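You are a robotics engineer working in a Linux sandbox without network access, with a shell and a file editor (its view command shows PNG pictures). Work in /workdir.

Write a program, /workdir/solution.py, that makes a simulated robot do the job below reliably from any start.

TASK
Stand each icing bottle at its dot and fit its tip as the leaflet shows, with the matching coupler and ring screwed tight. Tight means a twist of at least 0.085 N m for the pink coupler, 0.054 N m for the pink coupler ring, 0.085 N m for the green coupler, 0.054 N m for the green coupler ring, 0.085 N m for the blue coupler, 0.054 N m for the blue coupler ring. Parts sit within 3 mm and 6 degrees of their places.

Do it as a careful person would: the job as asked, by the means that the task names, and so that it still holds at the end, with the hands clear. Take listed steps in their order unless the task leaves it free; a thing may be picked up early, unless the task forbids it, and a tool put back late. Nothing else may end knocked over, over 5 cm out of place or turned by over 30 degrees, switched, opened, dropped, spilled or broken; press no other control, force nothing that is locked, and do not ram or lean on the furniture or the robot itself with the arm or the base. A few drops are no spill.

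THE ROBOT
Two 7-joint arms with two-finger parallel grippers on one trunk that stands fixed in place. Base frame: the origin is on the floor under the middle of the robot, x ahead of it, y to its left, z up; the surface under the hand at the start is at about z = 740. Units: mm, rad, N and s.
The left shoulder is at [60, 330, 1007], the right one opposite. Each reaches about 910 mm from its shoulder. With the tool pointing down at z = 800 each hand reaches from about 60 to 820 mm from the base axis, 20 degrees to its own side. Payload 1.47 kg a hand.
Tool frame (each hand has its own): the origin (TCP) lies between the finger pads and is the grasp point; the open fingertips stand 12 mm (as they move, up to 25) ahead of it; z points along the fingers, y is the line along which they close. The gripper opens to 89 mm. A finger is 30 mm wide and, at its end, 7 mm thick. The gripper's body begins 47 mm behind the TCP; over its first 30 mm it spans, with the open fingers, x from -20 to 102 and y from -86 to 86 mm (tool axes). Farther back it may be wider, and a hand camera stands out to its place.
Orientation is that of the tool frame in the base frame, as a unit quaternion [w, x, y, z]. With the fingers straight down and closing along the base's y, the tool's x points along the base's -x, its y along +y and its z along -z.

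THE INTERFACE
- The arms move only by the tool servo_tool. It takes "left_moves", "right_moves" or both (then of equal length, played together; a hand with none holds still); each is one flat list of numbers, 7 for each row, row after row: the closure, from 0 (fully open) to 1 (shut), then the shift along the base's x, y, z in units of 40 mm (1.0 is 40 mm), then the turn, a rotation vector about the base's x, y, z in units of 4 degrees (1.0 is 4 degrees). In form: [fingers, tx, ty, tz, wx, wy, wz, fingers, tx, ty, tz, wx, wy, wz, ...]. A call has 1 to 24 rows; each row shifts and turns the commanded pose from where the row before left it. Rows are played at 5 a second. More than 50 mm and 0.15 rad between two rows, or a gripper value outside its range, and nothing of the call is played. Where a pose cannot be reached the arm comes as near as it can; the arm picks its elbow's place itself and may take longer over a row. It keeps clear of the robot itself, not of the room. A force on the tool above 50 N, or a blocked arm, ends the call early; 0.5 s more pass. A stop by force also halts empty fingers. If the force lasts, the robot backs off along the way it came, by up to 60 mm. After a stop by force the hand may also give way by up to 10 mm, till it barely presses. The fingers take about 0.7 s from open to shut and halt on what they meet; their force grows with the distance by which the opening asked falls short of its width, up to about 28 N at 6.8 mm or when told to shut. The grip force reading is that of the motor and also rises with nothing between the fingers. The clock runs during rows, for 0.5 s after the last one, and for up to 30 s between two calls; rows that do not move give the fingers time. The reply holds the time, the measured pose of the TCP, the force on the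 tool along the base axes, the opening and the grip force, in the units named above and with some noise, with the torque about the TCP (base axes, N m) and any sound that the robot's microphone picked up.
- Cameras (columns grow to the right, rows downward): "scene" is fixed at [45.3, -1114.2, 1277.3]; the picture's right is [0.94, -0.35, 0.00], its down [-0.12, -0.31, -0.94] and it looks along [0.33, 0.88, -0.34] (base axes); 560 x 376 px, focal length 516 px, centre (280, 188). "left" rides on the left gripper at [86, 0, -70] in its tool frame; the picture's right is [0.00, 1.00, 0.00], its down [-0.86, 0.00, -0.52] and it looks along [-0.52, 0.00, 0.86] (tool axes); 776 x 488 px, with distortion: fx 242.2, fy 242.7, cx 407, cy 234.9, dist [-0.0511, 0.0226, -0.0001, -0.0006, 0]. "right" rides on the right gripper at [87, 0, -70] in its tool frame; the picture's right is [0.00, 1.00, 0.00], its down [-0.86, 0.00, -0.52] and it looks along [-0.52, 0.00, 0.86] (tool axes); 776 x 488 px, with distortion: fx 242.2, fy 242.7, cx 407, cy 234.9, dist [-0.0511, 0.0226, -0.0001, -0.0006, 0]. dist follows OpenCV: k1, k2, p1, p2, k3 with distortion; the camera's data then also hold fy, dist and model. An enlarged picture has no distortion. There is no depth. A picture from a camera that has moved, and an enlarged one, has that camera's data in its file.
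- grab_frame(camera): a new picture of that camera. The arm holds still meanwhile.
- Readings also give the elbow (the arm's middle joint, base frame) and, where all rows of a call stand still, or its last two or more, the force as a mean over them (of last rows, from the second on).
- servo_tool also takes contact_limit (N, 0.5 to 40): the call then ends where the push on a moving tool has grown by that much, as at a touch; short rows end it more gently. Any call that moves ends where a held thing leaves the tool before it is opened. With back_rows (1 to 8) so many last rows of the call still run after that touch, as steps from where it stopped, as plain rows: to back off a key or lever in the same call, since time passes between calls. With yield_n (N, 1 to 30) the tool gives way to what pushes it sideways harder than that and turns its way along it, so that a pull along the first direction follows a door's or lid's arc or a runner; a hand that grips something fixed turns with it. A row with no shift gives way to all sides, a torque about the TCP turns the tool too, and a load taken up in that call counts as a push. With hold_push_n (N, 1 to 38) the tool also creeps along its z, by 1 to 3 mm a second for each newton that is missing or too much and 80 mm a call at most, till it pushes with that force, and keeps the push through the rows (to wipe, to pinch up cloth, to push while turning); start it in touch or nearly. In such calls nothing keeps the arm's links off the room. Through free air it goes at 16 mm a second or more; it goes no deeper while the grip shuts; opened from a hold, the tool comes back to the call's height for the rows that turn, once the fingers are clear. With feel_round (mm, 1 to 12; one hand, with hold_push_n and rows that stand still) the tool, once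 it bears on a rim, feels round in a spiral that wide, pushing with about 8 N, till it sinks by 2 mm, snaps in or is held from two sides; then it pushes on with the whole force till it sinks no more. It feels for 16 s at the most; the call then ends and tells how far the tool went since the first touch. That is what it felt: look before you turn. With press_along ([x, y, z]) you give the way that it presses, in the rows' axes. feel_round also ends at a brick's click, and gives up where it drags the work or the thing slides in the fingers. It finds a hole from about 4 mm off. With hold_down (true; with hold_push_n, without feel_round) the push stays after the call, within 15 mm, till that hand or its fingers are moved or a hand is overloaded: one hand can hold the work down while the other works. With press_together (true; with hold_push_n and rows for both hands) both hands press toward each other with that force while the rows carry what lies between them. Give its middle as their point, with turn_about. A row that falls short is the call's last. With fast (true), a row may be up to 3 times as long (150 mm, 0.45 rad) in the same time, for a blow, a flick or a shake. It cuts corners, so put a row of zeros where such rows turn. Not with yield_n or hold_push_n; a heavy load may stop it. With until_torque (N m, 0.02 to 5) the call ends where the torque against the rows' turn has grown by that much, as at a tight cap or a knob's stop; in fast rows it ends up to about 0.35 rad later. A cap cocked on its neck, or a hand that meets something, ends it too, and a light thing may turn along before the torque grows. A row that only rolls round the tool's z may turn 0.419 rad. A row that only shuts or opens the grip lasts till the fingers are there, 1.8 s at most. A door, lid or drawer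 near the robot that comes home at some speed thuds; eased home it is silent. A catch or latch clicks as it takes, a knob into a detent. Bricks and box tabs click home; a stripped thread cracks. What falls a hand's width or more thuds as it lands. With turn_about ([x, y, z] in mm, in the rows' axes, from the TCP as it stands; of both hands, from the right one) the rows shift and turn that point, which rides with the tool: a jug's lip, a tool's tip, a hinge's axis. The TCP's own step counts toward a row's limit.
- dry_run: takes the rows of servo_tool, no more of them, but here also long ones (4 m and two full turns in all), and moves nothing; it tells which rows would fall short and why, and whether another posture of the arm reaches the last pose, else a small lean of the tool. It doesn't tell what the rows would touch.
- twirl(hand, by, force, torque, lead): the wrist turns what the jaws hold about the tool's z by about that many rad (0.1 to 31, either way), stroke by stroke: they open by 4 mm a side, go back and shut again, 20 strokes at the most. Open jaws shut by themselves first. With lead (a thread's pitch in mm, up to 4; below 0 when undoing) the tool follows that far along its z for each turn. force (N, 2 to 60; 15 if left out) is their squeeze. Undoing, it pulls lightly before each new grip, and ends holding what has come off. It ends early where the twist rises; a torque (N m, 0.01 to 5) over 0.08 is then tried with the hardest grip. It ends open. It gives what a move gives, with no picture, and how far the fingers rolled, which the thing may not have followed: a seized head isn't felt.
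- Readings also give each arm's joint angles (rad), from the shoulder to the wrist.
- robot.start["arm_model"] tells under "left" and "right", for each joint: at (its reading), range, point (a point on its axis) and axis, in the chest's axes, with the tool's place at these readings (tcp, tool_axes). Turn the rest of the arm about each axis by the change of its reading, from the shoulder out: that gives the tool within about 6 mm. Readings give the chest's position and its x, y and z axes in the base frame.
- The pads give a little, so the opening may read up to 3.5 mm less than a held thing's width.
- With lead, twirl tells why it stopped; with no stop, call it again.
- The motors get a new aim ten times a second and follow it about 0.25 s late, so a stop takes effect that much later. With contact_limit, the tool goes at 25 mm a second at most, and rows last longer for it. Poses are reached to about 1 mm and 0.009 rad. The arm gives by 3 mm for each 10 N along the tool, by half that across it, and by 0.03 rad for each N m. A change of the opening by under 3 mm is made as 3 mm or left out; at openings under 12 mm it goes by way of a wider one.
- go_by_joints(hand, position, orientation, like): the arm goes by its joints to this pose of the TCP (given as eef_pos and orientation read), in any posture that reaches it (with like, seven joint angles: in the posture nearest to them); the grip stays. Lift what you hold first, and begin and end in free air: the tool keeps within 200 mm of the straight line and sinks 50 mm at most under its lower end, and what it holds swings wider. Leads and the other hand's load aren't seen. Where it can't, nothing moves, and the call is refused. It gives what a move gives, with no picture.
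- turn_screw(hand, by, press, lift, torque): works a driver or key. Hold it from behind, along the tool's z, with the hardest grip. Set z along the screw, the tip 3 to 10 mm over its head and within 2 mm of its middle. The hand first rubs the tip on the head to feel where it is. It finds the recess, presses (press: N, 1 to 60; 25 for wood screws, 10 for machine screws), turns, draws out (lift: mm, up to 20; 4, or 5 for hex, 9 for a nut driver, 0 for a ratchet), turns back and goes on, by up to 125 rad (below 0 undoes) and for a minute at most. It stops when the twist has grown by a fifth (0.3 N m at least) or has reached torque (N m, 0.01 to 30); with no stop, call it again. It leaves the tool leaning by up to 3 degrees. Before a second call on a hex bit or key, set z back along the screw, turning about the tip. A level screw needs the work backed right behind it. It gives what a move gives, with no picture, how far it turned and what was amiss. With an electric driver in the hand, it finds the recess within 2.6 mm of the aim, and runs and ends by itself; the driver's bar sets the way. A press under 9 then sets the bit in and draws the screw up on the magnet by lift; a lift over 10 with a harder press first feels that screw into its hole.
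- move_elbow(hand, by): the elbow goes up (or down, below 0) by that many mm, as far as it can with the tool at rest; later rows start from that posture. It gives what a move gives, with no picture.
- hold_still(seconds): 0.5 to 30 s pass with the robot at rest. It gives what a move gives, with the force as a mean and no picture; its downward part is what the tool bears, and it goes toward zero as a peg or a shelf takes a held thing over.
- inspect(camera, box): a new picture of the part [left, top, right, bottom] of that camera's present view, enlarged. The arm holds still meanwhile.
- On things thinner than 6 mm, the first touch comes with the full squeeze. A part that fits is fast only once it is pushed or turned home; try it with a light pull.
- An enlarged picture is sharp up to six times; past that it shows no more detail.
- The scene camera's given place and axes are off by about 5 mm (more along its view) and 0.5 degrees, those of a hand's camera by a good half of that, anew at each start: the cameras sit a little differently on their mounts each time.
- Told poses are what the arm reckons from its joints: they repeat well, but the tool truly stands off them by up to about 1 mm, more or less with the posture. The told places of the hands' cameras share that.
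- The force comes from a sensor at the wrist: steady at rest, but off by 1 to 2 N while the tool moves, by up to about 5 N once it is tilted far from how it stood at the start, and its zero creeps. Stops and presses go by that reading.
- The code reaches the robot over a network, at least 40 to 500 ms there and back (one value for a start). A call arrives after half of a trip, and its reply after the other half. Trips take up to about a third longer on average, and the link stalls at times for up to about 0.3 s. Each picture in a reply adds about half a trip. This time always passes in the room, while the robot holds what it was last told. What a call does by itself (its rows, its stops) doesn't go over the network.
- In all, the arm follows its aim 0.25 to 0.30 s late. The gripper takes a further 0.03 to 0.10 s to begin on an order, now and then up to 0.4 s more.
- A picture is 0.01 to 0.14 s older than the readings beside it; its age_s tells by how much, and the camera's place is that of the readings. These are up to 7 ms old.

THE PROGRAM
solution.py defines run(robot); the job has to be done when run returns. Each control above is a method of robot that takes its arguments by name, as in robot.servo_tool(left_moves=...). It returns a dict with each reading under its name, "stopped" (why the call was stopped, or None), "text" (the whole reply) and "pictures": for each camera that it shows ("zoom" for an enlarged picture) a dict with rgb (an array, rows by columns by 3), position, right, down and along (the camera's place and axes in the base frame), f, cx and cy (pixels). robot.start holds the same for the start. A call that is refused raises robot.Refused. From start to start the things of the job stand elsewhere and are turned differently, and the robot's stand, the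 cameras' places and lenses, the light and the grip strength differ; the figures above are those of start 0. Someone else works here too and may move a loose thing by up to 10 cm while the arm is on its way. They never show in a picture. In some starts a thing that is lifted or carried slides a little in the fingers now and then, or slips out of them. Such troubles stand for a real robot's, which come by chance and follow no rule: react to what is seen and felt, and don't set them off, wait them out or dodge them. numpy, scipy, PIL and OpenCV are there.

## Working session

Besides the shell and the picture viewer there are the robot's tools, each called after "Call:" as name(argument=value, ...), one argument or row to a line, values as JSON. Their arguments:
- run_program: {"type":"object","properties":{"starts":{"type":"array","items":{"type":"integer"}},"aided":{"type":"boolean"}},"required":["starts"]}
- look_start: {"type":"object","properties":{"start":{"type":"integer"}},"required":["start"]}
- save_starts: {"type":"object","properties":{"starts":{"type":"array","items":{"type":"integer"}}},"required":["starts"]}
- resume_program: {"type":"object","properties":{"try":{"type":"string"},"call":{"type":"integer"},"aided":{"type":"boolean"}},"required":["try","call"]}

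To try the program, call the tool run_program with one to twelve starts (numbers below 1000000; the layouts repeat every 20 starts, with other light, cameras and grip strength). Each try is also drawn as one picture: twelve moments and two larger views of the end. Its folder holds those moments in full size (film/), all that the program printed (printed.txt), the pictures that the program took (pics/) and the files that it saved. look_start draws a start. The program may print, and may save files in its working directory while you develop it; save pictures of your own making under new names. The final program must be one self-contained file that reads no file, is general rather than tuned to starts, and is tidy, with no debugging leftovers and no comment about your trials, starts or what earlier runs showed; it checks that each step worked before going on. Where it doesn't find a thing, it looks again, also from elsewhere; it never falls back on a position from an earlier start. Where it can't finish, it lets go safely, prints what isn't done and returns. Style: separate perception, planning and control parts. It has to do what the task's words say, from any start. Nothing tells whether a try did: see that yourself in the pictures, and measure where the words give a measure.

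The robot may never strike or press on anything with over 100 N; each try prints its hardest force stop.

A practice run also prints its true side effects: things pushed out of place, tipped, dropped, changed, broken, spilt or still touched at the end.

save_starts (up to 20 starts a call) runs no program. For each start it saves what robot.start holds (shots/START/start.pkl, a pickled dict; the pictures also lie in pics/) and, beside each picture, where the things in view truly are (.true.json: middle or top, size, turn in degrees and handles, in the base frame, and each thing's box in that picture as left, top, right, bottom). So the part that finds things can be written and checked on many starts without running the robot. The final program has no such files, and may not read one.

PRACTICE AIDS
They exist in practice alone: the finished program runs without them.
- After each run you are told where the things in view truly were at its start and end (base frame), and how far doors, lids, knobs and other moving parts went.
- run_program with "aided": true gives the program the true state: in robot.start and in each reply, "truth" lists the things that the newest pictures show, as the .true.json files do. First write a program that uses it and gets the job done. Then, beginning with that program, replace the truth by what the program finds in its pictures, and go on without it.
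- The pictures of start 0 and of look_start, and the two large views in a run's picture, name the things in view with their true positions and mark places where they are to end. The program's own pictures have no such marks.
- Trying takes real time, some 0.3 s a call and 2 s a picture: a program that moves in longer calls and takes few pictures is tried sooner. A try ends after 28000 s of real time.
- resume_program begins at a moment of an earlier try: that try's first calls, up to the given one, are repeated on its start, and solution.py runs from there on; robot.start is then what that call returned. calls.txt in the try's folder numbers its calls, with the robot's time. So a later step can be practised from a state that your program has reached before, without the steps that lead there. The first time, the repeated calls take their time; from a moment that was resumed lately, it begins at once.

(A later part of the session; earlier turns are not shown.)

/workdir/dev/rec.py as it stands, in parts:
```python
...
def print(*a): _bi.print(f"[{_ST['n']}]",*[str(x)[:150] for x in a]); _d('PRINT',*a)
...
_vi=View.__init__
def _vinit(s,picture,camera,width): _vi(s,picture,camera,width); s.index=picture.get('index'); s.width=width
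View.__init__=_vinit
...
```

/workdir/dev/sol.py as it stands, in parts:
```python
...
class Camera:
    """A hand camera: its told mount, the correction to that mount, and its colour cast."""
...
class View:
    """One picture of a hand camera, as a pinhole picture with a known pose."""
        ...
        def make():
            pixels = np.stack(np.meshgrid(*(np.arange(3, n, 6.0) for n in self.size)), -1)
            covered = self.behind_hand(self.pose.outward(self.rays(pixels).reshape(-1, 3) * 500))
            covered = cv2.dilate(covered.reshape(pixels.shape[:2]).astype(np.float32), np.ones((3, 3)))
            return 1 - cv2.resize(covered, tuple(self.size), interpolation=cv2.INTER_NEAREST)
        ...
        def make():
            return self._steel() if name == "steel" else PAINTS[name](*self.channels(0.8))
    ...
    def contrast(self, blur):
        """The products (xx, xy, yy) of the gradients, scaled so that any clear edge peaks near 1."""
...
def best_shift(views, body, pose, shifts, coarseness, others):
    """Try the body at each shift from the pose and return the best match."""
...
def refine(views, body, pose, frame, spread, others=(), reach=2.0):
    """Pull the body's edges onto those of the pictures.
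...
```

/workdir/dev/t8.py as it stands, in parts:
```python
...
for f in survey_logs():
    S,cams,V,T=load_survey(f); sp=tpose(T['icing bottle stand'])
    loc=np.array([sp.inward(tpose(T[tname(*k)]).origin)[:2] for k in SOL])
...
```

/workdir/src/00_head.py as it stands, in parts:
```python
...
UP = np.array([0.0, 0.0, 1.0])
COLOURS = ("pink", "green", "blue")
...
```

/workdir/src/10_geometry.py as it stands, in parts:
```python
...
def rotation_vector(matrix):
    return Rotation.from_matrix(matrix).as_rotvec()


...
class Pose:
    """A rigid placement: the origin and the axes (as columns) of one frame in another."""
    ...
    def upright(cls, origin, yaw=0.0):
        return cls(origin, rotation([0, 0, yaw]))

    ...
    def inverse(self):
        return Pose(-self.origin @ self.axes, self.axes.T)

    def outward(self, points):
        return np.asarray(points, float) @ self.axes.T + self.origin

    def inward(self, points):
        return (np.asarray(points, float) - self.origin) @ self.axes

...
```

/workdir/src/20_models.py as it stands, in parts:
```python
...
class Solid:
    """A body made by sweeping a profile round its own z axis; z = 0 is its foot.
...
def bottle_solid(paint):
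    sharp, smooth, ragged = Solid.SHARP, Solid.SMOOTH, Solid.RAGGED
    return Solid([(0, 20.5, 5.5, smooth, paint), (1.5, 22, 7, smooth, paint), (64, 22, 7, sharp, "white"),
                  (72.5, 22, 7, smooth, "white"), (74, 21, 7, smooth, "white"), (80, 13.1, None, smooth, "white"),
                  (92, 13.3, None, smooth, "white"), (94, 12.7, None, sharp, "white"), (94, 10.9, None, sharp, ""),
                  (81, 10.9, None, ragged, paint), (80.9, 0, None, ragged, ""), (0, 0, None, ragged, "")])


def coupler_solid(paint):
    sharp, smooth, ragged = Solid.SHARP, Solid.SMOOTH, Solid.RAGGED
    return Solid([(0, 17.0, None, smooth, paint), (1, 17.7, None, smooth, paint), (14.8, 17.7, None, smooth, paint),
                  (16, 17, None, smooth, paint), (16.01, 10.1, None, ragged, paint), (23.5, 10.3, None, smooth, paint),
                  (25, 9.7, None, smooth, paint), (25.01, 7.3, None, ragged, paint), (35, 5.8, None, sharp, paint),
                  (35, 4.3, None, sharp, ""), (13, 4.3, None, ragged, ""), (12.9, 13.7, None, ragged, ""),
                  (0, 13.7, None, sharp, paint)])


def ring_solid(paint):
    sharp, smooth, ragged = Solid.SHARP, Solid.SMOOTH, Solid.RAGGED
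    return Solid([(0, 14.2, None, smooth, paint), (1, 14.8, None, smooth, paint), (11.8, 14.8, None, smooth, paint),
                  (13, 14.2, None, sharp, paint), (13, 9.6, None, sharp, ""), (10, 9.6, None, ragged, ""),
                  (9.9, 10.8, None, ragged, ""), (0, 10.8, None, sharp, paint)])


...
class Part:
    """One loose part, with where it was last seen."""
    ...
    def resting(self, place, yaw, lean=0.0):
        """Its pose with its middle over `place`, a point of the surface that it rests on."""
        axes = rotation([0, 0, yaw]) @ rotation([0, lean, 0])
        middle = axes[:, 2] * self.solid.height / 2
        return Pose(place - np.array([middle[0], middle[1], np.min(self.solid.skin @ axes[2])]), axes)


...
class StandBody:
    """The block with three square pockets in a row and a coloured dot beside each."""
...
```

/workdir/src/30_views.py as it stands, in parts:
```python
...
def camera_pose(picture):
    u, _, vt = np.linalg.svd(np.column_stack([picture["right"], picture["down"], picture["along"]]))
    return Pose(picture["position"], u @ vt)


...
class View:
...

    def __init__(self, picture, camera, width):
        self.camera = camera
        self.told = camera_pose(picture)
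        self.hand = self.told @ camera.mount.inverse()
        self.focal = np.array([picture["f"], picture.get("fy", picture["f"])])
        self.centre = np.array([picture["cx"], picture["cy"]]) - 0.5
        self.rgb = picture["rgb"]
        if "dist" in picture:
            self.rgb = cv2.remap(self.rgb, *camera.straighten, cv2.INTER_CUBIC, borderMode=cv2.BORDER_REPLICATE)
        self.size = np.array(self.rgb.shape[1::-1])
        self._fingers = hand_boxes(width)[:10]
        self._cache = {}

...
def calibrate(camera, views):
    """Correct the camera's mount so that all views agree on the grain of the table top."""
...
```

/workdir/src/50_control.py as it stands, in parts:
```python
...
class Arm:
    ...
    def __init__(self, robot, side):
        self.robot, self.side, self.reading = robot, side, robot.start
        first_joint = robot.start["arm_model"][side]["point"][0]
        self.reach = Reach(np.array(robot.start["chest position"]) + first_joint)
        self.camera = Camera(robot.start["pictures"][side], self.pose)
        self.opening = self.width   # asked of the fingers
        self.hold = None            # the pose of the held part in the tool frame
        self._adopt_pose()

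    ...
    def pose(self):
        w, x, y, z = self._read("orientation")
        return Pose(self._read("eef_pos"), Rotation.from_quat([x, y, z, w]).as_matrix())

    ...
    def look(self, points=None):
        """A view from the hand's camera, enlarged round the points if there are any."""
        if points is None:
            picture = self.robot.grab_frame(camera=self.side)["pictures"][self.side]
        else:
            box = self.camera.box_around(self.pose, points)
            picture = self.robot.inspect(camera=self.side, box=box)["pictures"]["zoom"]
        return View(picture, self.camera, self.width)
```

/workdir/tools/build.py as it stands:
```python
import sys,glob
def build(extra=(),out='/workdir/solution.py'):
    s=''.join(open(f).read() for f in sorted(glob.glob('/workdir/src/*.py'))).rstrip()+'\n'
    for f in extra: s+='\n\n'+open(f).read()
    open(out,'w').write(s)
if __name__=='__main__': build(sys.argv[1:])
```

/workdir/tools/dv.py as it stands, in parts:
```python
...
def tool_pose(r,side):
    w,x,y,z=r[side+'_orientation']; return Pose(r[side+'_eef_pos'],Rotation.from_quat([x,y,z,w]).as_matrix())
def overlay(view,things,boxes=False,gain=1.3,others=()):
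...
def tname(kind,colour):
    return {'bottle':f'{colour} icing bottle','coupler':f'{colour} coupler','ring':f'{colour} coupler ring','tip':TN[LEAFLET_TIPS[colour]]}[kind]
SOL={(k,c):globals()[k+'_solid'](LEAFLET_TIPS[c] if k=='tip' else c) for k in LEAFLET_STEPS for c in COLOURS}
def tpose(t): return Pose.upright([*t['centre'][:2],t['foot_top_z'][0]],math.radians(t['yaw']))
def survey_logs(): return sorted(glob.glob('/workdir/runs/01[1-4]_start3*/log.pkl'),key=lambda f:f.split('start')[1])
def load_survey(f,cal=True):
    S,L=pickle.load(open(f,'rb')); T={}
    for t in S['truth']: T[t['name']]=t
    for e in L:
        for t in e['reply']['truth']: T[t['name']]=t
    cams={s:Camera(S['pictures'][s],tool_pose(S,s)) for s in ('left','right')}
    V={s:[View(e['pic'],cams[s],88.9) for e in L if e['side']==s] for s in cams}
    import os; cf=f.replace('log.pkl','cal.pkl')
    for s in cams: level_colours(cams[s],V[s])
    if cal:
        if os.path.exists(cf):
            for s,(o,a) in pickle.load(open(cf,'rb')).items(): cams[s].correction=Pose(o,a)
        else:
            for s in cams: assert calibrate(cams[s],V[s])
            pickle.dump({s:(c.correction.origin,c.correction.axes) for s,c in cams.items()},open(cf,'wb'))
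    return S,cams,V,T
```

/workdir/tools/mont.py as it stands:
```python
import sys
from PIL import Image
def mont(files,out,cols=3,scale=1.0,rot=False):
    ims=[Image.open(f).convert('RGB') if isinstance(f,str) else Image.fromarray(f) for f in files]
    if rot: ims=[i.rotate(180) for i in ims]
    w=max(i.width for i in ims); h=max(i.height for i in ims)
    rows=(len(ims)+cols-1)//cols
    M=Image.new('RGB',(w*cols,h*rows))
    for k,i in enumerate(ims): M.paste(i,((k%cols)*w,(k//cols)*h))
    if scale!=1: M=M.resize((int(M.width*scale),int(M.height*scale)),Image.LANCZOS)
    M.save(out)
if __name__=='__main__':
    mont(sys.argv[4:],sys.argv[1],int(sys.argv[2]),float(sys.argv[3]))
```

```bash
cd /workdir; cat >> tools/dv.py <<'EOF'
class Run:
    def __init__(s,d):
        import os
        s.d=d; L=pickle.load(open(d+'/log.pkl','rb')); s.__dict__.update(L); S=s.start
        s.cam={h:Camera(S['pictures'][h],tool_pose(S,h)) for h in ('left','right')}
        for h,(c,cast) in s.cams.items(): s.cam[h].correction=Pose(*c); s.cam[h].cast=cast
        files=sorted((f for f in glob.glob(d+'/pics/*.png')),key=lambda f:int(os.path.basename(f).split('_')[0]))
        s.files=files; s.pics={}; last=S; n=0
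        for name,k,e in s.log:
            if isinstance(e,str): continue
            n+=1
            if 'left_eef_pos' in e: last=e
            for c,p in e['pictures'].items(): s.pics[p['index']]=(k['camera'],p,last,n,e.get('truth'))
        s.files=files[len(files)-len(s.pics):]
        s.stand=StandBody(s.colours) if s.colours else None
    def view(s,i):
        h,p,r,n,t=s.pics[i]; p=dict(p,rgb=cv2.imread(s.files[i])[...,::-1].copy())
        return View(p,s.cam[h],r[h+'_width'])
    def truth(s,i): return {t['name']:t for t in s.pics[i][4] or []}
    def episode(s,e):
        part=Part(*e['part']); others=[(SOL[k] if k else s.stand,Pose(*p)) for k,p in e['others']]
        return s.view(e['pic']),part,Pose(*e['pose']),others
EOF
cat > /tmp/q.py <<'EOF'
import sys; sys.path.insert(0,'/workdir/tools')
from dv import *
R=Run('runs/015_start0'); print(len(R.files),len(R.pics),R.files[:3]); print({h:(c.mount.origin,c.correction.origin,rotation_vector(c.correction.axes)*1000) for h,c in R.cam.items()})
for i in range(6,36):
    h,p,r,n,t=R.pics[i]; v=R.view(i); T=tool_pose(r,h)
    print(i,n,int(p['f']),T.inward(v.hand.origin),rotation_vector(T.axes.T@v.hand.axes)*1000,p.get('age_s'),end=' | ' if i%2 else '\n')
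EOF
python /tmp/q.py
```

```text
154 154 ['runs/015_start0/pics/002_right.png', 'runs/015_start0/pics/005_right.png', 'runs/015_start0/pics/007_right.png']
{'left': (array([ 87.2 ,   0.14, -70.3 ]), array([ 2.04, -2.76,  1.86]), array([-2.72, -1.84,  4.84])), 'right': (array([ 86.6,   0.6, -70.2]), array([-0.14,  3.92,  0.74]), array([0.05, 4.12, 2.23]))}
6 17 242 [-0.87  1.25  0.37] [ 0.89 -0.81 -1.04] 0.018
7 19 242 [-0.87  0.72 -0.12] [-0.42 -0.97 -0.79] 0.025 | 8 21 242 [-1.75  0.29  0.38] [-0.13  1.01 -0.82] 0.025
9 23 242 [-2.16 -0.54 -0.01] [ 0.58 -0.59 -1.94] 0.043 | 10 25 242 [-0.89 -1.26 -0.17] [ 0.42 -0.46  0.13] 0.029
11 27 242 [-0.22 -0.91  0.2 ] [1.54 0.55 0.31] 0.02 | 12 30 242 [-1.12 -0.95  0.13] [ 1.54 -0.43 -1.23] 0.022
13 31 878 [-1.13 -0.95  0.23] [ 1.64 -0.49 -1.39] 0.024 | 14 38 476 [-1.24 -0.91 -0.08] [ 3.11  0.29 -1.42] 0.017
15 40 364 [-1.66 -1.02 -0.35] [ 3.59 -0.73 -1.7 ] 0.025 | 16 48 820 [-1.71 -0.57 -0.04] [ 2.47 -1.23 -0.15] 0.03
17 51 242 [-1.75 -0.93  0.07] [ 1.14 -0.72 -0.42] 0.018 | 18 52 882 [-1.8  -0.83  0.08] [ 0.99 -0.71 -0.53] 0.027
19 61 475 [-1.53 -0.86  0.08] [ 0.75 -0.7  -1.35] 0.03 | 20 63 364 [-2.   -0.27 -0.06] [ 1.15 -0.36  0.14] 0.026
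21 72 812 [-1.91 -0.82 -0.03] [ 2.31 -1.14 -0.1 ] 0.037 | 22 75 242 [-1.98  0.24 -0.22] [ 1.5  -1.95 -1.31] 0.048
23 76 891 [-1.97  0.26 -0.3 ] [ 1.43 -1.76 -1.55] 0.044 | 24 85 476 [-1.76  0.26 -0.05] [ 1.98 -2.32 -0.31] 0.037
25 87 364 [-1.73 -0.47 -0.12] [ 1.45 -0.44  1.25] 0.023 | 26 97 813 [-1.89 -0.4   0.29] [ 3.96 -0.63 -1.01] 0.02
27 100 242 [-1.93 -0.57 -0.26] [ 2.69 -1.41  0.09] 0.024 | 28 101 1198 [-1.81 -0.56 -0.34] [ 2.69 -1.23  0.09] 0.047
29 107 871 [-2.03 -0.46  0.04] [ 2.79 -1.41 -2.09] 0.026 | 30 109 729 [-1.93 -0.54  0.04] [ 1.49 -1.83 -0.49] 0.043
31 117 706 [-1.83 -0.42 -0.11] [ 1.9  -0.77 -0.3 ] 0.041 | 32 122 709 [-2.05 -0.27  0.25] [ 1.73 -1.25  0.04] 0.036
33 127 717 [-2.03 -0.36 -0.03] [ 2.1   0.17 -1.25] 0.038 | 34 136 415 [-1.77 -0.25  0.22] [ 2.95 -2.25 -1.86] 0.036
35 147 242 [-1.77 -0.28 -0.05] [ 0.97 -0.59 -1.74] 0.049 | 
```

```bash
cd /workdir; python - <<'EOF'
s=open('src/30_views.py').read()
s=s.replace('''    def __init__(self, picture, camera, width):
        self.camera = camera
        self.told = camera_pose(picture)
        self.hand = self.told @ camera.mount.inverse()
''','''    def __init__(self, picture, camera, tcp, width):
        self.camera = camera
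        self.hand = Pose(tcp, camera_pose(picture).axes @ camera.mount.axes.T)
        self.told = self.hand @ camera.mount
''')
open('src/30_views.py','w').write(s)
s=open('src/50_control.py').read()
s=s.replace("View(picture, self.camera, self.width)","View(picture, self.camera, self.pose.origin, self.width)")
open('src/50_control.py','w').write(s)
s=open('dev/rec.py').read()
s=s.replace("def _vinit(s,picture,camera,width): _vi(s,picture,camera,width)","def _vinit(s,picture,camera,tcp,width): _vi(s,picture,camera,tcp,width)")
open('dev/rec.py','w').write(s)
s=open('tools/dv.py').read()
s=s.replace("View(e['pic'],cams[s],88.9)","View(e['pic'],cams[s],e['reply'][s+'_eef_pos'],88.9)").replace("View(p,s.cam[h],r[h+'_width'])","View(p,s.cam[h],r[h+'_eef_pos'],r[h+'_width'])").replace("'cal.pkl'","'cal2.pkl'")
s=s.replace("    def view(s,i):","    def recalibrate(s):\n        for h,c in s.cam.items():\n            c.correction=Pose(); calibrate(c,[s.view(i) for i in range(12) if s.pics[i][0]==h])\n    def view(s,i):")
open('tools/dv.py','w').write(s)
EOF
cat > dev/t10.py <<'EOF'
import sys; sys.path.insert(0,'/workdir/tools')
from dv import *
stand=StandBody(COLOURS); E=[]
for f in survey_logs()[int(sys.argv[1])::2]:
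    S,cams,V,T=load_survey(f); old=pickle.load(open(f.replace('log.pkl','cal.pkl'),'rb')); L=pickle.load(open(f,'rb'))[1]
    sp=tpose(T['icing bottle stand']); things=[(SOL[k],tpose(T[tname(*k)])) for k in SOL]; out=[]
    for s in cams:
        m=refine(V[s],stand,sp,sp,[3,3,3,.02,.02,.03],things,3)
        off=np.array([np.array(e['pic']['position'])-v.hand.origin for e,v in zip([e for e in L if e['side']==s],V[s])])
        A=np.concatenate([np.hstack([v.hand.axes[:2,:2],np.eye(2)]) for v in V[s]]); x,res=np.linalg.lstsq(A,off[:,:2].ravel(),rcond=None)[:2]
        out.append(f'{s} stand {m.pose.origin-sp.origin} e{m.edges:.2f} mount {x[:2]} world {x[2:]} rms {math.sqrt(res[0]/8):.2f}')
    print(f[-11:-8],*out)
EOF
python dev/t10.py 0 > /tmp/a.txt 2>&1 & sleep 3; python dev/t10.py 1 > /tmp/b.txt 2>&1; wait; cat /tmp/a.txt /tmp/b.txt
```

```text
300 left stand [ 0.39 -0.24 -0.2 ] e0.76 mount [86.23 -0.  ] world [-0.53  0.41] rms 0.20 right stand [-0.37 -0.46  0.41] e0.76 mount [86.41 -0.02] world [0.37 0.27] rms 0.19
302 left stand [-0.35 -0.89  0.21] e0.69 mount [86.36 -0.01] world [ 0.34 -0.3 ] rms 0.25 right stand [ 1.43 -1.26  0.58] e0.76 mount [86.47  0.02] world [-0.3   0.02] rms 0.21
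304 left stand [ 0.97 -0.27 -0.04] e0.75 mount [86.28  0.02] world [-0.61 -0.37] rms 0.18 right stand [-0.1  -0.38  0.11] e0.75 mount [86.03  0.1 ] world [-0.14  0.49] rms 0.42
306 left stand [ 0.55 -0.42 -0.43] e0.76 mount [86.36  0.15] world [-0.83  0.31] rms 0.20 right stand [-0.7   0.84 -0.44] e0.77 mount [86.2  -0.06] world [0.25 0.43] rms 0.25
308 left stand [ 0.45 -0.19  0.05] e0.77 mount [86.19 -0.01] world [ 0.52 -0.28] rms 0.18 right stand [-0.16 -0.33 -0.28] e0.78 mount [86.37  0.11] world [-0.02 -0.34] rms 0.17
310 left stand [-0.31 -0.86  0.14] e0.71 mount [86.16  0.28] world [-0.46  0.56] rms 0.18 right stand [-0.52 -0.35 -0.18] e0.76 mount [86.21 -0.08] world [0.37 0.26] rms 0.17
312 left stand [-0.01 -0.02 -0.37] e0.79 mount [86.2  -0.03] world [ 0.21 -0.8 ] rms 0.12 right stand [-0.54  0.3   0.28] e0.78 mount [86.16 -0.05] world [-0.41 -0.29] rms 0.16
314 left stand [ 0.19 -0.11 -0.3 ] e0.75 mount [86.28  0.11] world [-0.34 -0.54] rms 0.22 right stand [-0.06 -0.32  0.07] e0.78 mount [86.27 -0.12] world [-0.22  0.38] rms 0.15
316 left stand [ 0.11 -0.34  0.06] e0.78 mount [86.24  0.11] world [ 0.06 -0.57] rms 0.15 right stand [-0.13  0.82  0.36] e0.78 mount [86.22 -0.04] world [-0.31 -0.01] rms 0.26
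318 left stand [ 0.18  0.06 -0.68] e0.74 mount [86.12 -0.02] world [-0.36  0.89] rms 0.15 right stand [-0.23  1.32  0.56] e0.78 mount [86.27 -0.02] world [0.4  0.14] rms 0.36
301 left stand [ 0.46 -1.09  0.95] e0.77 mount [86.23  0.01] world [-0.44 -0.4 ] rms 0.19 right stand [ 0.55 -0.6  -0.43] e0.77 mount [86.17  0.1 ] world [-0.34  0.07] rms 0.17
303 left stand [ 1.51  0.84 -0.76] e0.77 mount [86.16  0.03] world [0.3  0.48] rms 0.20 right stand [0.02 0.56 0.19] e0.78 mount [86.26  0.1 ] world [ 0.25 -0.26] rms 0.20
305 left stand [-0.2  -0.53 -0.14] e0.77 mount [86.31 -0.2 ] world [-0.79  0.06] rms 0.17 right stand [0.03 0.33 0.31] e0.79 mount [86.16  0.1 ] world [0.05 0.43] rms 0.22
307 left stand [-0.8  -0.64  0.47] e0.78 mount [86.17  0.2 ] world [ 0.68 -0.11] rms 0.23 right stand [ 0.01 -0.63 -0.3 ] e0.78 mount [86.21  0.07] world [ 0.06 -0.4 ] rms 0.15
309 left stand [-0.15 -0.04 -0.62] e0.71 mount [86.05  0.1 ] world [-0.29  0.34] rms 0.12 right stand [ 0.46  0.38 -0.11] e0.79 mount [86.17 -0.01] world [0.21 0.09] rms 0.33
311 left stand [ 0.45 -0.42 -0.58] e0.75 mount [86.09 -0.04] world [0.65 0.05] rms 0.27 right stand [-0.69 -0.1   0.31] e0.78 mount [86.19 -0.02] world [ 0.22 -0.47] rms 0.21
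313 left stand [-0.23 -0.16 -0.04] e0.77 mount [86.28 -0.13] world [-0.44 -0.91] rms 0.22 right stand [-0.55 -0.56  0.15] e0.76 mount [86.2  -0.03] world [-0.41  0.08] rms 0.22
315 left stand [-0.28 -0.21  0.23] e0.78 mount [86.16 -0.1 ] world [0.64 0.39] rms 0.36 right stand [-0.21  0.77  0.02] e0.76 mount [86.22  0.12] world [ 0.29 -0.45] rms 0.20
317 left stand [ 0.62 -1.64  0.47] e0.70 mount [86.87  0.17] world [-0.18  0.67] rms 0.23 right stand [ 0.49 -0.83 -0.34] e0.78 mount [86.34  0.05] world [0.47 0.19] rms 0.29
319 left stand [ 0.18 -0.5   0.14] e0.78 mount [86.38  0.08] world [-0.31  0.53] rms 0.22 right stand [-0.32  0.38  0.71] e0.77 mount [86.27  0.25] world [0.52 0.31] rms 0.22
```

```bash
cd /workdir; cat > /tmp/q.py <<'EOF'
import sys; sys.path.insert(0,'/workdir/tools')
from dv import *
R=Run('runs/015_start0'); R.recalibrate(); print({h:(c.mount.origin,c.correction.origin,rotation_vector(c.correction.axes)*1000) for h,c in R.cam.items()})
ims=[]; seen=set()
for e in R.episodes:
    if e['truth'] is None or e['pic']>60: continue
    v,part,pose,others=R.episode(e)
    if v.focal[0]<250 or (e['pic']>31 and part.step=='bottle' and e['pic']%3): continue
    m=globals()[e['f']](v,part,pose,others,*e['args'])
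    mid=m.pose.outward(UP*part.solid.height/2)
    if e['pic']<40: print(e['pic'],e['f'][6:],part.name,v.hand.axes.T@(mid-e['truth']['centre']),f'{m.edges:.2f}')
    if part.step=='bottle' and e['pic'] in(13,14,15,16,26,30): ims.append(overlay(v,[(part.solid,m.pose)],False,1.5,others))
mont(ims,'view/a.png',3,0.9)
EOF
python /tmp/q.py
```

```text
{'left': (array([ 87.2 ,   0.14, -70.3 ]), array([ 1.99, -2.03,  2.83]), array([-2.94, -2.03,  5.32])), 'right': (array([ 86.6,   0.6, -70.2]), array([-0.83,  3.79, -0.08]), array([0.04, 3.96, 2.47]))}
13 near pink bottle [-0.37 -0.58  0.  ] 0.54
14 near pink bottle [-1.26 -0.04 -0.  ] 0.37
15 held pink bottle [-2.13  0.49  1.05] 0.54
16 seated pink bottle [-1.77 -0.23  0.65] 0.62
18 near green bottle [-0.25 -0.11  0.  ] 0.45
19 near green bottle [-1.98 -0.09  0.01] 0.46
20 held green bottle [-2.79 -0.2   2.63] 0.52
21 seated green bottle [-2.02 -0.04  0.67] 0.64
23 near blue bottle [-0.04  0.15  0.  ] 0.54
24 near blue bottle [-2.04 -0.33  0.  ] 0.45
25 held blue bottle [-2.25  0.19  1.19] 0.48
26 seated blue bottle [-1.43 -0.22  1.12] 0.62
28 near pink coupler [ 0.4  0.3 -0.5] 0.59
29 near pink coupler [ 0.4  -0.19  0.5 ] 0.54
30 held pink coupler [-2.67  0.17  1.28] 0.49
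30 near pink bottle [-1.41  0.37  0.15] 0.46
31 held pink coupler [ 1.03  0.19 -0.8 ] 0.64
31 near pink bottle [-1.5   0.24  0.15] 0.48
32 held pink coupler [ 0.73  0.58 -1.19] 0.60
33 held pink coupler [ 1.68  0.14 -0.91] 0.52
33 near pink bottle [-1.27  0.11  0.1 ] 0.48
34 held pink coupler [ 0.16  0.4  -0.26] 0.66
36 near pink coupler [-0.45  0.15 -0.5 ] 0.57
37 near pink coupler [-0.36  0.29  0.5 ] 0.53
38 held pink coupler [ 0.27 -0.03  0.03] 0.48
39 held pink coupler [ 0.76  0.24 -0.49] 0.61
39 near pink bottle [-1.39  0.14  0.14] 0.51
```

View /workdir/view/a.png

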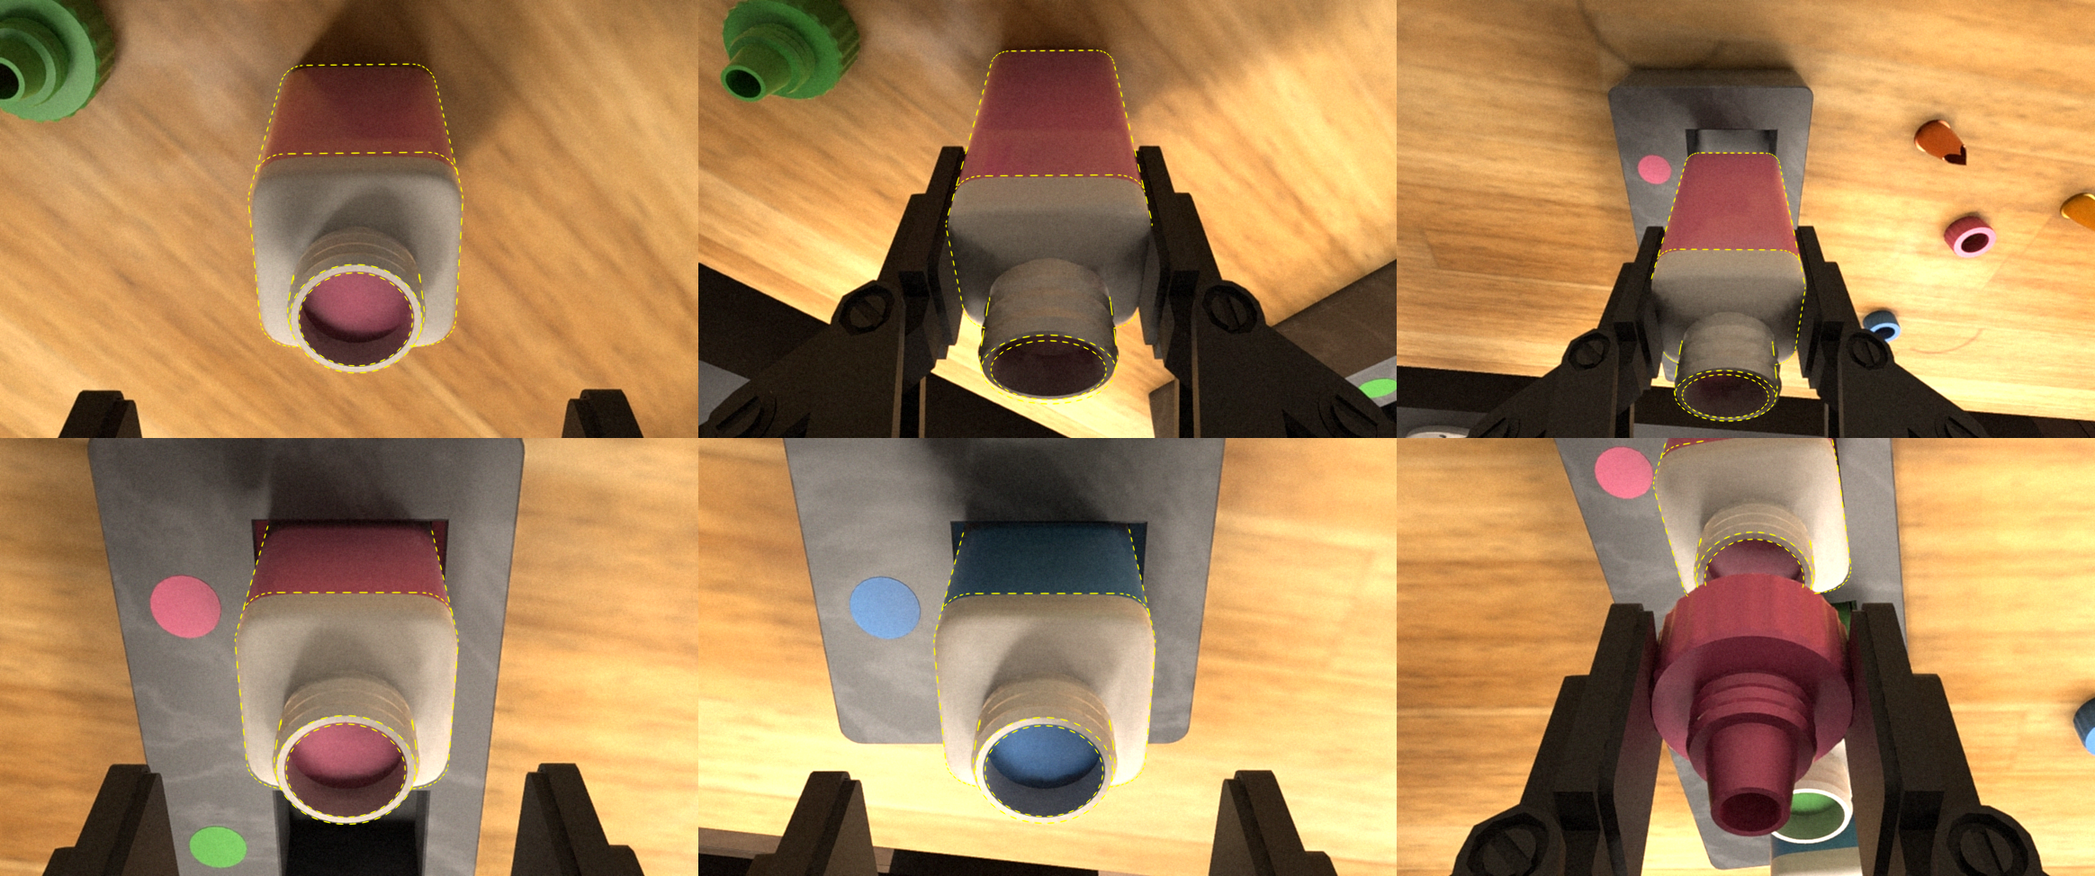

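```bash
cd /workdir; cat > dev/tune.py <<'EOF'
import sys; sys.path.insert(0,'/workdir/tools')
from dv import *
S,M,G=Solid.SHARP,Solid.SMOOTH,Solid.RAGGED
def bottle(p,paint):
    return Solid([(0,p['h']-p['c0'],p['r']-p['c0'],M,paint),(p['c0'],p['h'],p['r'],M,paint),(p['zb'],p['h'],p['r'],S,'white'),(p['zs'],p['h'],p['r'],M,'white'),(p['zs']+p['dz'],p['h']-p['dh'],p['r'],M,'white'),
      (80,p['rn'],None,M,'white'),(92,p['rn'],None,M,'white'),(p['top'],p['rt'],None,S,'white'),(p['top'],p['rb'],None,S,''),(81,p['rb'],None,G,paint),(80.9,0,None,G,''),(0,0,None,G,'')])
def coupler(p,paint):
    return Solid([(0,p['r']-p['c0'],None,M,paint),(1,p['r'],None,M,paint),(p['z1'],p['r'],None,M,paint),(p['z1']+1.2,p['r']-p['c1'],None,M,paint),(p['z1']+1.21,p['rt'],None,G,paint),(23.5,p['rt'],None,M,paint),
      (25,9.7,None,M,paint),(25.01,p['rc'],None,G,paint),(p['top'],p['ro'],None,S,paint),(p['top'],p['rb'],None,S,''),(13,p['rb'],None,G,''),(12.9,13.7,None,G,''),(0,13.7,None,S,paint)])
def ring(p,paint):
    return Solid([(0,p['r']-p['c0'],None,M,paint),(1,p['r'],None,M,paint),(p['top']-1.2,p['r'],None,M,paint),(p['top'],p['ro'],None,S,paint),(p['top'],p['rb'],None,S,''),(10,p['rb'],None,G,''),(9.9,p['ri'],None,G,''),(0,p['ri'],None,S,paint)])
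def tip(p,paint):
    up=[(p['zf']+.01,p['r'],None,G,paint),(p['z1'],p['r'],None,M,paint),(26,p['r2'],None,G,''),(34,5.4,None,G,''),(34,4.9,None,G,'')]
    return Solid([(0,p['rf'],None,M,paint),(p['zf'],p['rf'],None,M,paint),*up,(33,0,None,G,''),(2,0,None,G,''),(0,8.6,None,S,paint)])
P0=dict(bottle=dict(zb=66,h=22,r=7,c0=1.5,zs=72.5,dz=1.5,dh=1,rn=13.2,top=94,rt=12.7,rb=10.9),coupler=dict(r=17.7,c0=.7,z1=14.8,c1=.7,rt=10.2,rc=7.3,top=35,ro=5.8,rb=4.3),
  ring=dict(r=14.8,c0=.6,top=13,ro=14.2,rb=9.6,ri=10.8),tip=dict(rf=10.5,zf=1.2,r=9.15,z1=11,r2=6.3))
kind=sys.argv[1]; make=globals()[kind]; D=[]
for d in sys.argv[2:]:
    R=Run(d)
    if '015_' in d: R.recalibrate()
    last=None
    for e in R.episodes:
        if e['part'][0]!=kind or e['truth'] is None or e['f']=='match_held' or e['truth']['tilt']>1 or e['part']==('tip','blue') or R.pics[e['pic']][1]['f']<250: continue
        if (e['f'],e['part'])==last and e['pic']%3: continue
        last=(e['f'],e['part']); v,part,pose,others=R.episode(e); t=tpose(e['truth'])
        if kind=='bottle': t=Pose.upright([*t.origin[:2],740 if t.origin[2]<743 else 746],t.yaw)
        v.contrast(.8); D.append((v,part,t,others))
D=D[::max(1,len(D)//24)]
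def score(p):
    out=[]
    for v,part,t,others in D:
        b=make(p,part.paint); m=refine([v],b,t,t,[1,1,0,0,0,.02*b.square],others,1.2)
        e=best_shift([v],b,m.pose,np.zeros((1,3)),.15,others).edges
        out.append([e,*(v.hand.axes.T@(m.pose.origin-t.origin))[:2]])
    return np.mean(out,0),np.std(out,0)
p=P0[kind]; best=score(p); print(len(D),best)
for step in (.6,.3,.15):
    for k in p:
        for sg in (1,-1):
            moved=False
            while True:
                q=dict(p); q[k]=round(q[k]+sg*step,2)
                if q[k]<0.05: break
                s=score(q)
                if s[0][0]>best[0][0]+.001: p,best,moved=q,s,True
                else: break
            if moved: break
    print(p,best,flush=True)
EOF
python dev/tune.py bottle runs/015_start0 > /tmp/a.txt 2>&1 & sleep 3; python dev/tune.py coupler runs/015_start0 > /tmp/b.txt 2>&1; wait; cat /tmp/a.txt /tmp/b.txt; grep -n "" runs/015_start0/detail.txt | tail -62 | cut -c1-220 | head -56 | grep -v "pic 1[0-3]"; grep -n twirl runs/015_start0/detail.txt
```

```text
28 (array([ 0.48, -0.28, -0.18]), array([0.02, 0.29, 0.21]))
{'zb': 65.4, 'h': 22, 'r': 8.2, 'c0': 2.7, 'zs': 72.5, 'dz': 2.1, 'dh': 1, 'rn': 13.2, 'top': 94, 'rt': 12.7, 'rb': 10.9} (array([ 0.58, -0.36, -0.2 ]), array([0.03, 0.32, 0.3 ]))
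{'zb': 65.4, 'h': 22, 'r': 8.5, 'c0': 2.7, 'zs': 72.5, 'dz': 2.1, 'dh': 1, 'rn': 13.5, 'top': 94, 'rt': 12.7, 'rb': 11.2} (array([ 0.63, -0.45, -0.24]), array([0.02, 0.33, 0.31]))
{'zb': 65.25, 'h': 22, 'r': 8.35, 'c0': 2.7, 'zs': 72.5, 'dz': 2.1, 'dh': 1, 'rn': 13.5, 'top': 94, 'rt': 12.7, 'rb': 11.05} (array([ 0.64, -0.41, -0.23]), array([0.02, 0.32, 0.31]))
14 (array([ 0.51, -0.03,  0.  ]), array([0.04, 0.32, 0.34]))
{'r': 17.7, 'c0': 0.1, 'z1': 14.8, 'c1': 0.7, 'rt': 9.6, 'rc': 7.3, 'top': 35, 'ro': 5.8, 'rb': 4.3} (array([ 0.54, -0.11,  0.  ]), array([0.04, 0.32, 0.34]))
{'r': 17.7, 'c0': 0.1, 'z1': 14.8, 'c1': 0.7, 'rt': 9.9, 'rc': 7.3, 'top': 35, 'ro': 5.8, 'rb': 4.3} (array([ 0.54, -0.11,  0.01]), array([0.04, 0.32, 0.34]))
{'r': 17.7, 'c0': 0.1, 'z1': 14.8, 'c1': 0.55, 'rt': 9.75, 'rc': 7.45, 'top': 35, 'ro': 5.8, 'rb': 4.45} (array([ 0.57, -0.12,  0.02]), array([0.04, 0.32, 0.33]))
263:[713 1101s] touch [346.9, 171.5, 767.8] [0.0, 0.5, -0.1]
264:[716 1104s] choose blue coupler left [350.  170.  767.2] h-29 t0 o54 -> [381.4  12.9 863.2] h-30 t0 home=True c11.3 cpu 0.2
266:[720 1106s] choose blue coupler left [347.  171.3 767.2] h-29 t0 o54 -> [381.4  12.9 863.2] h-30 t0 home=True c11.3 cpu 0.2
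270:[733 1128s] touch [378.3, 14.9, 866.8] [0.0, 0.7, 0.7]
273:[739 1136s] touch [378.1, 15.2, 867.0] [0.0, 0.6, -0.1]
276:[747 1147s] touch [379.9, 14.9, 866.8] [0.2, 0.7, -0.1]
279:[755 1158s] touch [379.1, 14.3, 866.9] [-0.1, 0.6, 0.7]
280:[756 1160s] PRINT blue coupler: it will not go in
282:[764 1172s] touch [350.4, 169.2, 767.1] [0.0, 1.1, 0.3]
283:[767 1175s] choose blue coupler left [350.  170.  767.2] h-29 t0 o54 -> [381.4  12.9 863.2] h-30 t0 home=True c11.3 cpu 0.2
285:[771 1178s] choose blue coupler left [348.  170.4 767.2] h-29 t0 o54 -> [381.4  12.9 863.2] h-30 t0 home=True c11.3 cpu 0.2
289:[783 1198s] touch [379.0, 15.2, 866.7] [-0.2, 1.2, -0.1]
290:[785 1200s] match_held blue coupler pic 140 e0.63 p0.91 s0.87 moved [-1.6 -0.  -0.4] [ 0.1  1.4 -0. ] err [-0.4  0.1 -1.7] tilt 1
291:[785 1200s] match_near blue bottle pic 140 e0.51 p1.00 s0.72 moved [ 0.3 -1.1  0. ] [0. 0. 0.] err [-2.5  0.3  0.9] tilt 0
292:[791 1209s] touch [378.6, 14.6, 866.7] [-0.1, 0.7, 0.4]
293:[793 1210s] match_held blue coupler pic 141 e0.62 p0.90 s0.87 moved [-2.3 -0.  -0.1] [ 0.2 -0.1  0. ] err [-0.5  0.8 -1.2] tilt 1
294:[793 1210s] match_near blue bottle pic 141 e0.52 p0.98 s0.69 moved [-0.1 -1.   0. ] [-0. -0. -0.] err [-2.9  0.4  1. ] tilt 0
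295:[799 1220s] touch [378.1, 15.1, 866.2] [0.1, 1.0, -0.1]
296:[801 1222s] match_held blue coupler pic 142 e0.61 p0.89 s0.87 moved [-1.7  0.1  0. ] [-0.   1.1  0. ] err [-0.1  0.5 -1.3] tilt 2
297:[801 1222s] match_near blue bottle pic 142 e0.50 p0.99 s0.70 moved [ 0.3 -1.1  0. ] [-0.  -0.  -0.2] err [-2.5  0.3  1. ] tilt 0
298:[807 1231s] touch [379.8, 14.6, 866.2] [0.3, 1.2, 0.0]
299:[808 1233s] PRINT blue coupler: it will not go in
300:[810 1236s] match_held blue coupler pic 143 e0.68 p0.85 s0.89 moved [-2.2 -0.   0.8] [ 0.2  2.3 -0. ] err [-1.  -0.1 -0.3] tilt 1
301:[816 1245s] touch [350.1, 170.9, 766.7] [0.1, 1.1, 0.7]
302:[819 1248s] choose copper tip left [574.6 -83.9 768. ] h-39 t0 o36 -> [465.3  26.1 881. ] h-37 t0 home=True c14.5 cpu 0.3
303:[822 1253s] match_near copper tip pic 145 e0.70 p0.85 s0.92 moved [-1.1  1.  -0. ] [0. 0. 0.] err [-1.3 -0.3  0. ] tilt 0
304:[823 1253s] choose copper tip left [573.2 -83.9 768. ] h-39 t0 o36 -> [465.3  26.1 881. ] h-37 t0 home=True c14.4 cpu 0.3
305:[831 1267s] match_near copper tip pic 146 e0.42 p0.52 s0.82 moved [ 0. -2.  0.] [0. 0. 0.] err [-0.5 -3.   0. ] tilt 0
306:[833 1270s] match_held copper tip pic 147 e0.51 p0.64 s0.85 moved [-8.5  0.1  5.7] [-0.1 -9.8 -0. ] err [-7.3 -2.3  6.3] tilt 0
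307:[833 1270s] match_near green coupler pic 147 e0.69 p0.98 s0.87 moved [-0.1 -0.3  0. ] [0. 0. 0.] err [-0.2  0.2 -1. ] tilt 0
308:[836 1276s] touch [464.8, 23.6, 891.9] [0.1, 1.1, 0.6]
309:[838 1278s] match_held copper tip pic 148 e0.49 p0.66 s0.83 moved [-8.7  0.   6.7] [  0.1 -13.7   0. ] err [-9.9 -2.5 14.9] tilt 10
310:[838 1278s] match_near green coupler pic 148 e0.55 p0.94 s0.84 moved [-0.3 -0.3 -0.1] [0. 0. 0.] err [-0.3  0.1 -1. ] tilt 0
311:[842 1286s] SOUND ['heard: thud']
312:[844 1288s] match_seated copper tip pic 149 e0.47 p0.00 s0.61 moved [-1.8 -0.2  4.5] [ 0.1 -0.   0. ] err [  -4.   -30.2 -129.4] tilt 101
313:[844 1288s] PRINT copper tip: it did not stay in its place
314:[846 1290s] search copper tip [499.1 -32.7 757. ] lean 0 truth {'name': 'copper leaf tip', 'centre': [492.0, -31.0, 748.0], 'size': [21.0, 21.0, 34.0], 'yaw': 143.0, 'tilt': 101, 'foot_top_z': [733.0, 762.0], 'call':
315:[849 1297s] choose copper tip right [499.6 -39.8 771. ] h94 t45 o36 -> [464.9  19.1 884. ] h86 t45 home=True c25.2 cpu 0.5
316:[852 1302s] match_near copper tip pic 152 e0.26 p0.68 s1.00 moved [0.2 1.1 0.2] [0. 0. 0.] err [ 5.   8.1 -7.8] tilt 101
317:[852 1302s] PRINT copper tip: it is not where it was
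318:[854 1306s] search copper tip [491.7 -31.6 748.3] lean 100 truth {'name': 'copper leaf tip', 'centre': [492.0, -31.0, 748.0], 'size': [21.0, 21.0, 34.0], 'yaw': 143.0, 'tilt': 101, 'foot_top_z': [733.0, 762.0], 'call
166:[464 753s] twirl 19 12.723 7 the twist at the wrist rose to the torque asked for [466.2, 26.3, 858.9] [0.5, 1.0, 0.2] [-0.14, 0.08, 0.0]
```

```bash
cd /workdir; python - <<'EOF'
s=open('src/20_models.py').read()
a=s.index('    return Solid([(0, 20.5'); b=s.index('def coupler_solid')
s=s[:a]+'''    return Solid([(0, 19.3, 5.6, smooth, paint), (2.7, 22, 8.3, smooth, paint), (65.3, 22, 8.3, sharp, "white"),
                  (72.5, 22, 8.3, smooth, "white"), (74.6, 21, 8.3, smooth, "white"), (80, 13.5, None, smooth, "white"),
                  (92, 13.5, None, smooth, "white"), (94, 12.7, None, sharp, "white"), (94, 11, None, sharp, ""),
                  (81, 11, None, ragged, paint), (80.9, 0, None, ragged, ""), (0, 0, None, ragged, "")])


'''+s[b:]
a=s.index('    return Solid([(0, 17.0'); b=s.index('def ring_solid')
s=s[:a]+'''    return Solid([(0, 17.7, None, smooth, paint), (14.8, 17.7, None, smooth, paint), (16, 17.1, None, smooth, paint),
                  (16.01, 9.8, None, ragged, paint), (25, 9.7, None, smooth, paint), (25.01, 7.4, None, ragged, paint),
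                  (35, 5.8, None, sharp, paint), (35, 4.4, None, sharp, ""), (13, 4.4, None, ragged, ""),
                  (12.9, 13.7, None, ragged, ""), (0, 13.7, None, sharp, paint)])


'''+s[b:]
open('src/20_models.py','w').write(s)
EOF
cat > /tmp/q.py <<'EOF'
import sys; sys.path.insert(0,'/workdir/tools')
from dv import *
R=Run('runs/015_start0'); R.recalibrate(); ims=[]
for i in (145,146,147,148,152):
    v=R.view(i); t=R.truth(i)['copper leaf tip']; p=Part('tip','green')
    P=tpose(t) if t['tilt']<20 else p.resting(np.array([491.7,-31.6,740]),0,0)
    ims.append(overlay(v,[(p.solid,P)],False,1.6))
ims.append(R.view(151).rgb)
mont(ims,'view/a.png',3,0.85)
EOF
python /tmp/q.py
```

```text
(no output)
```

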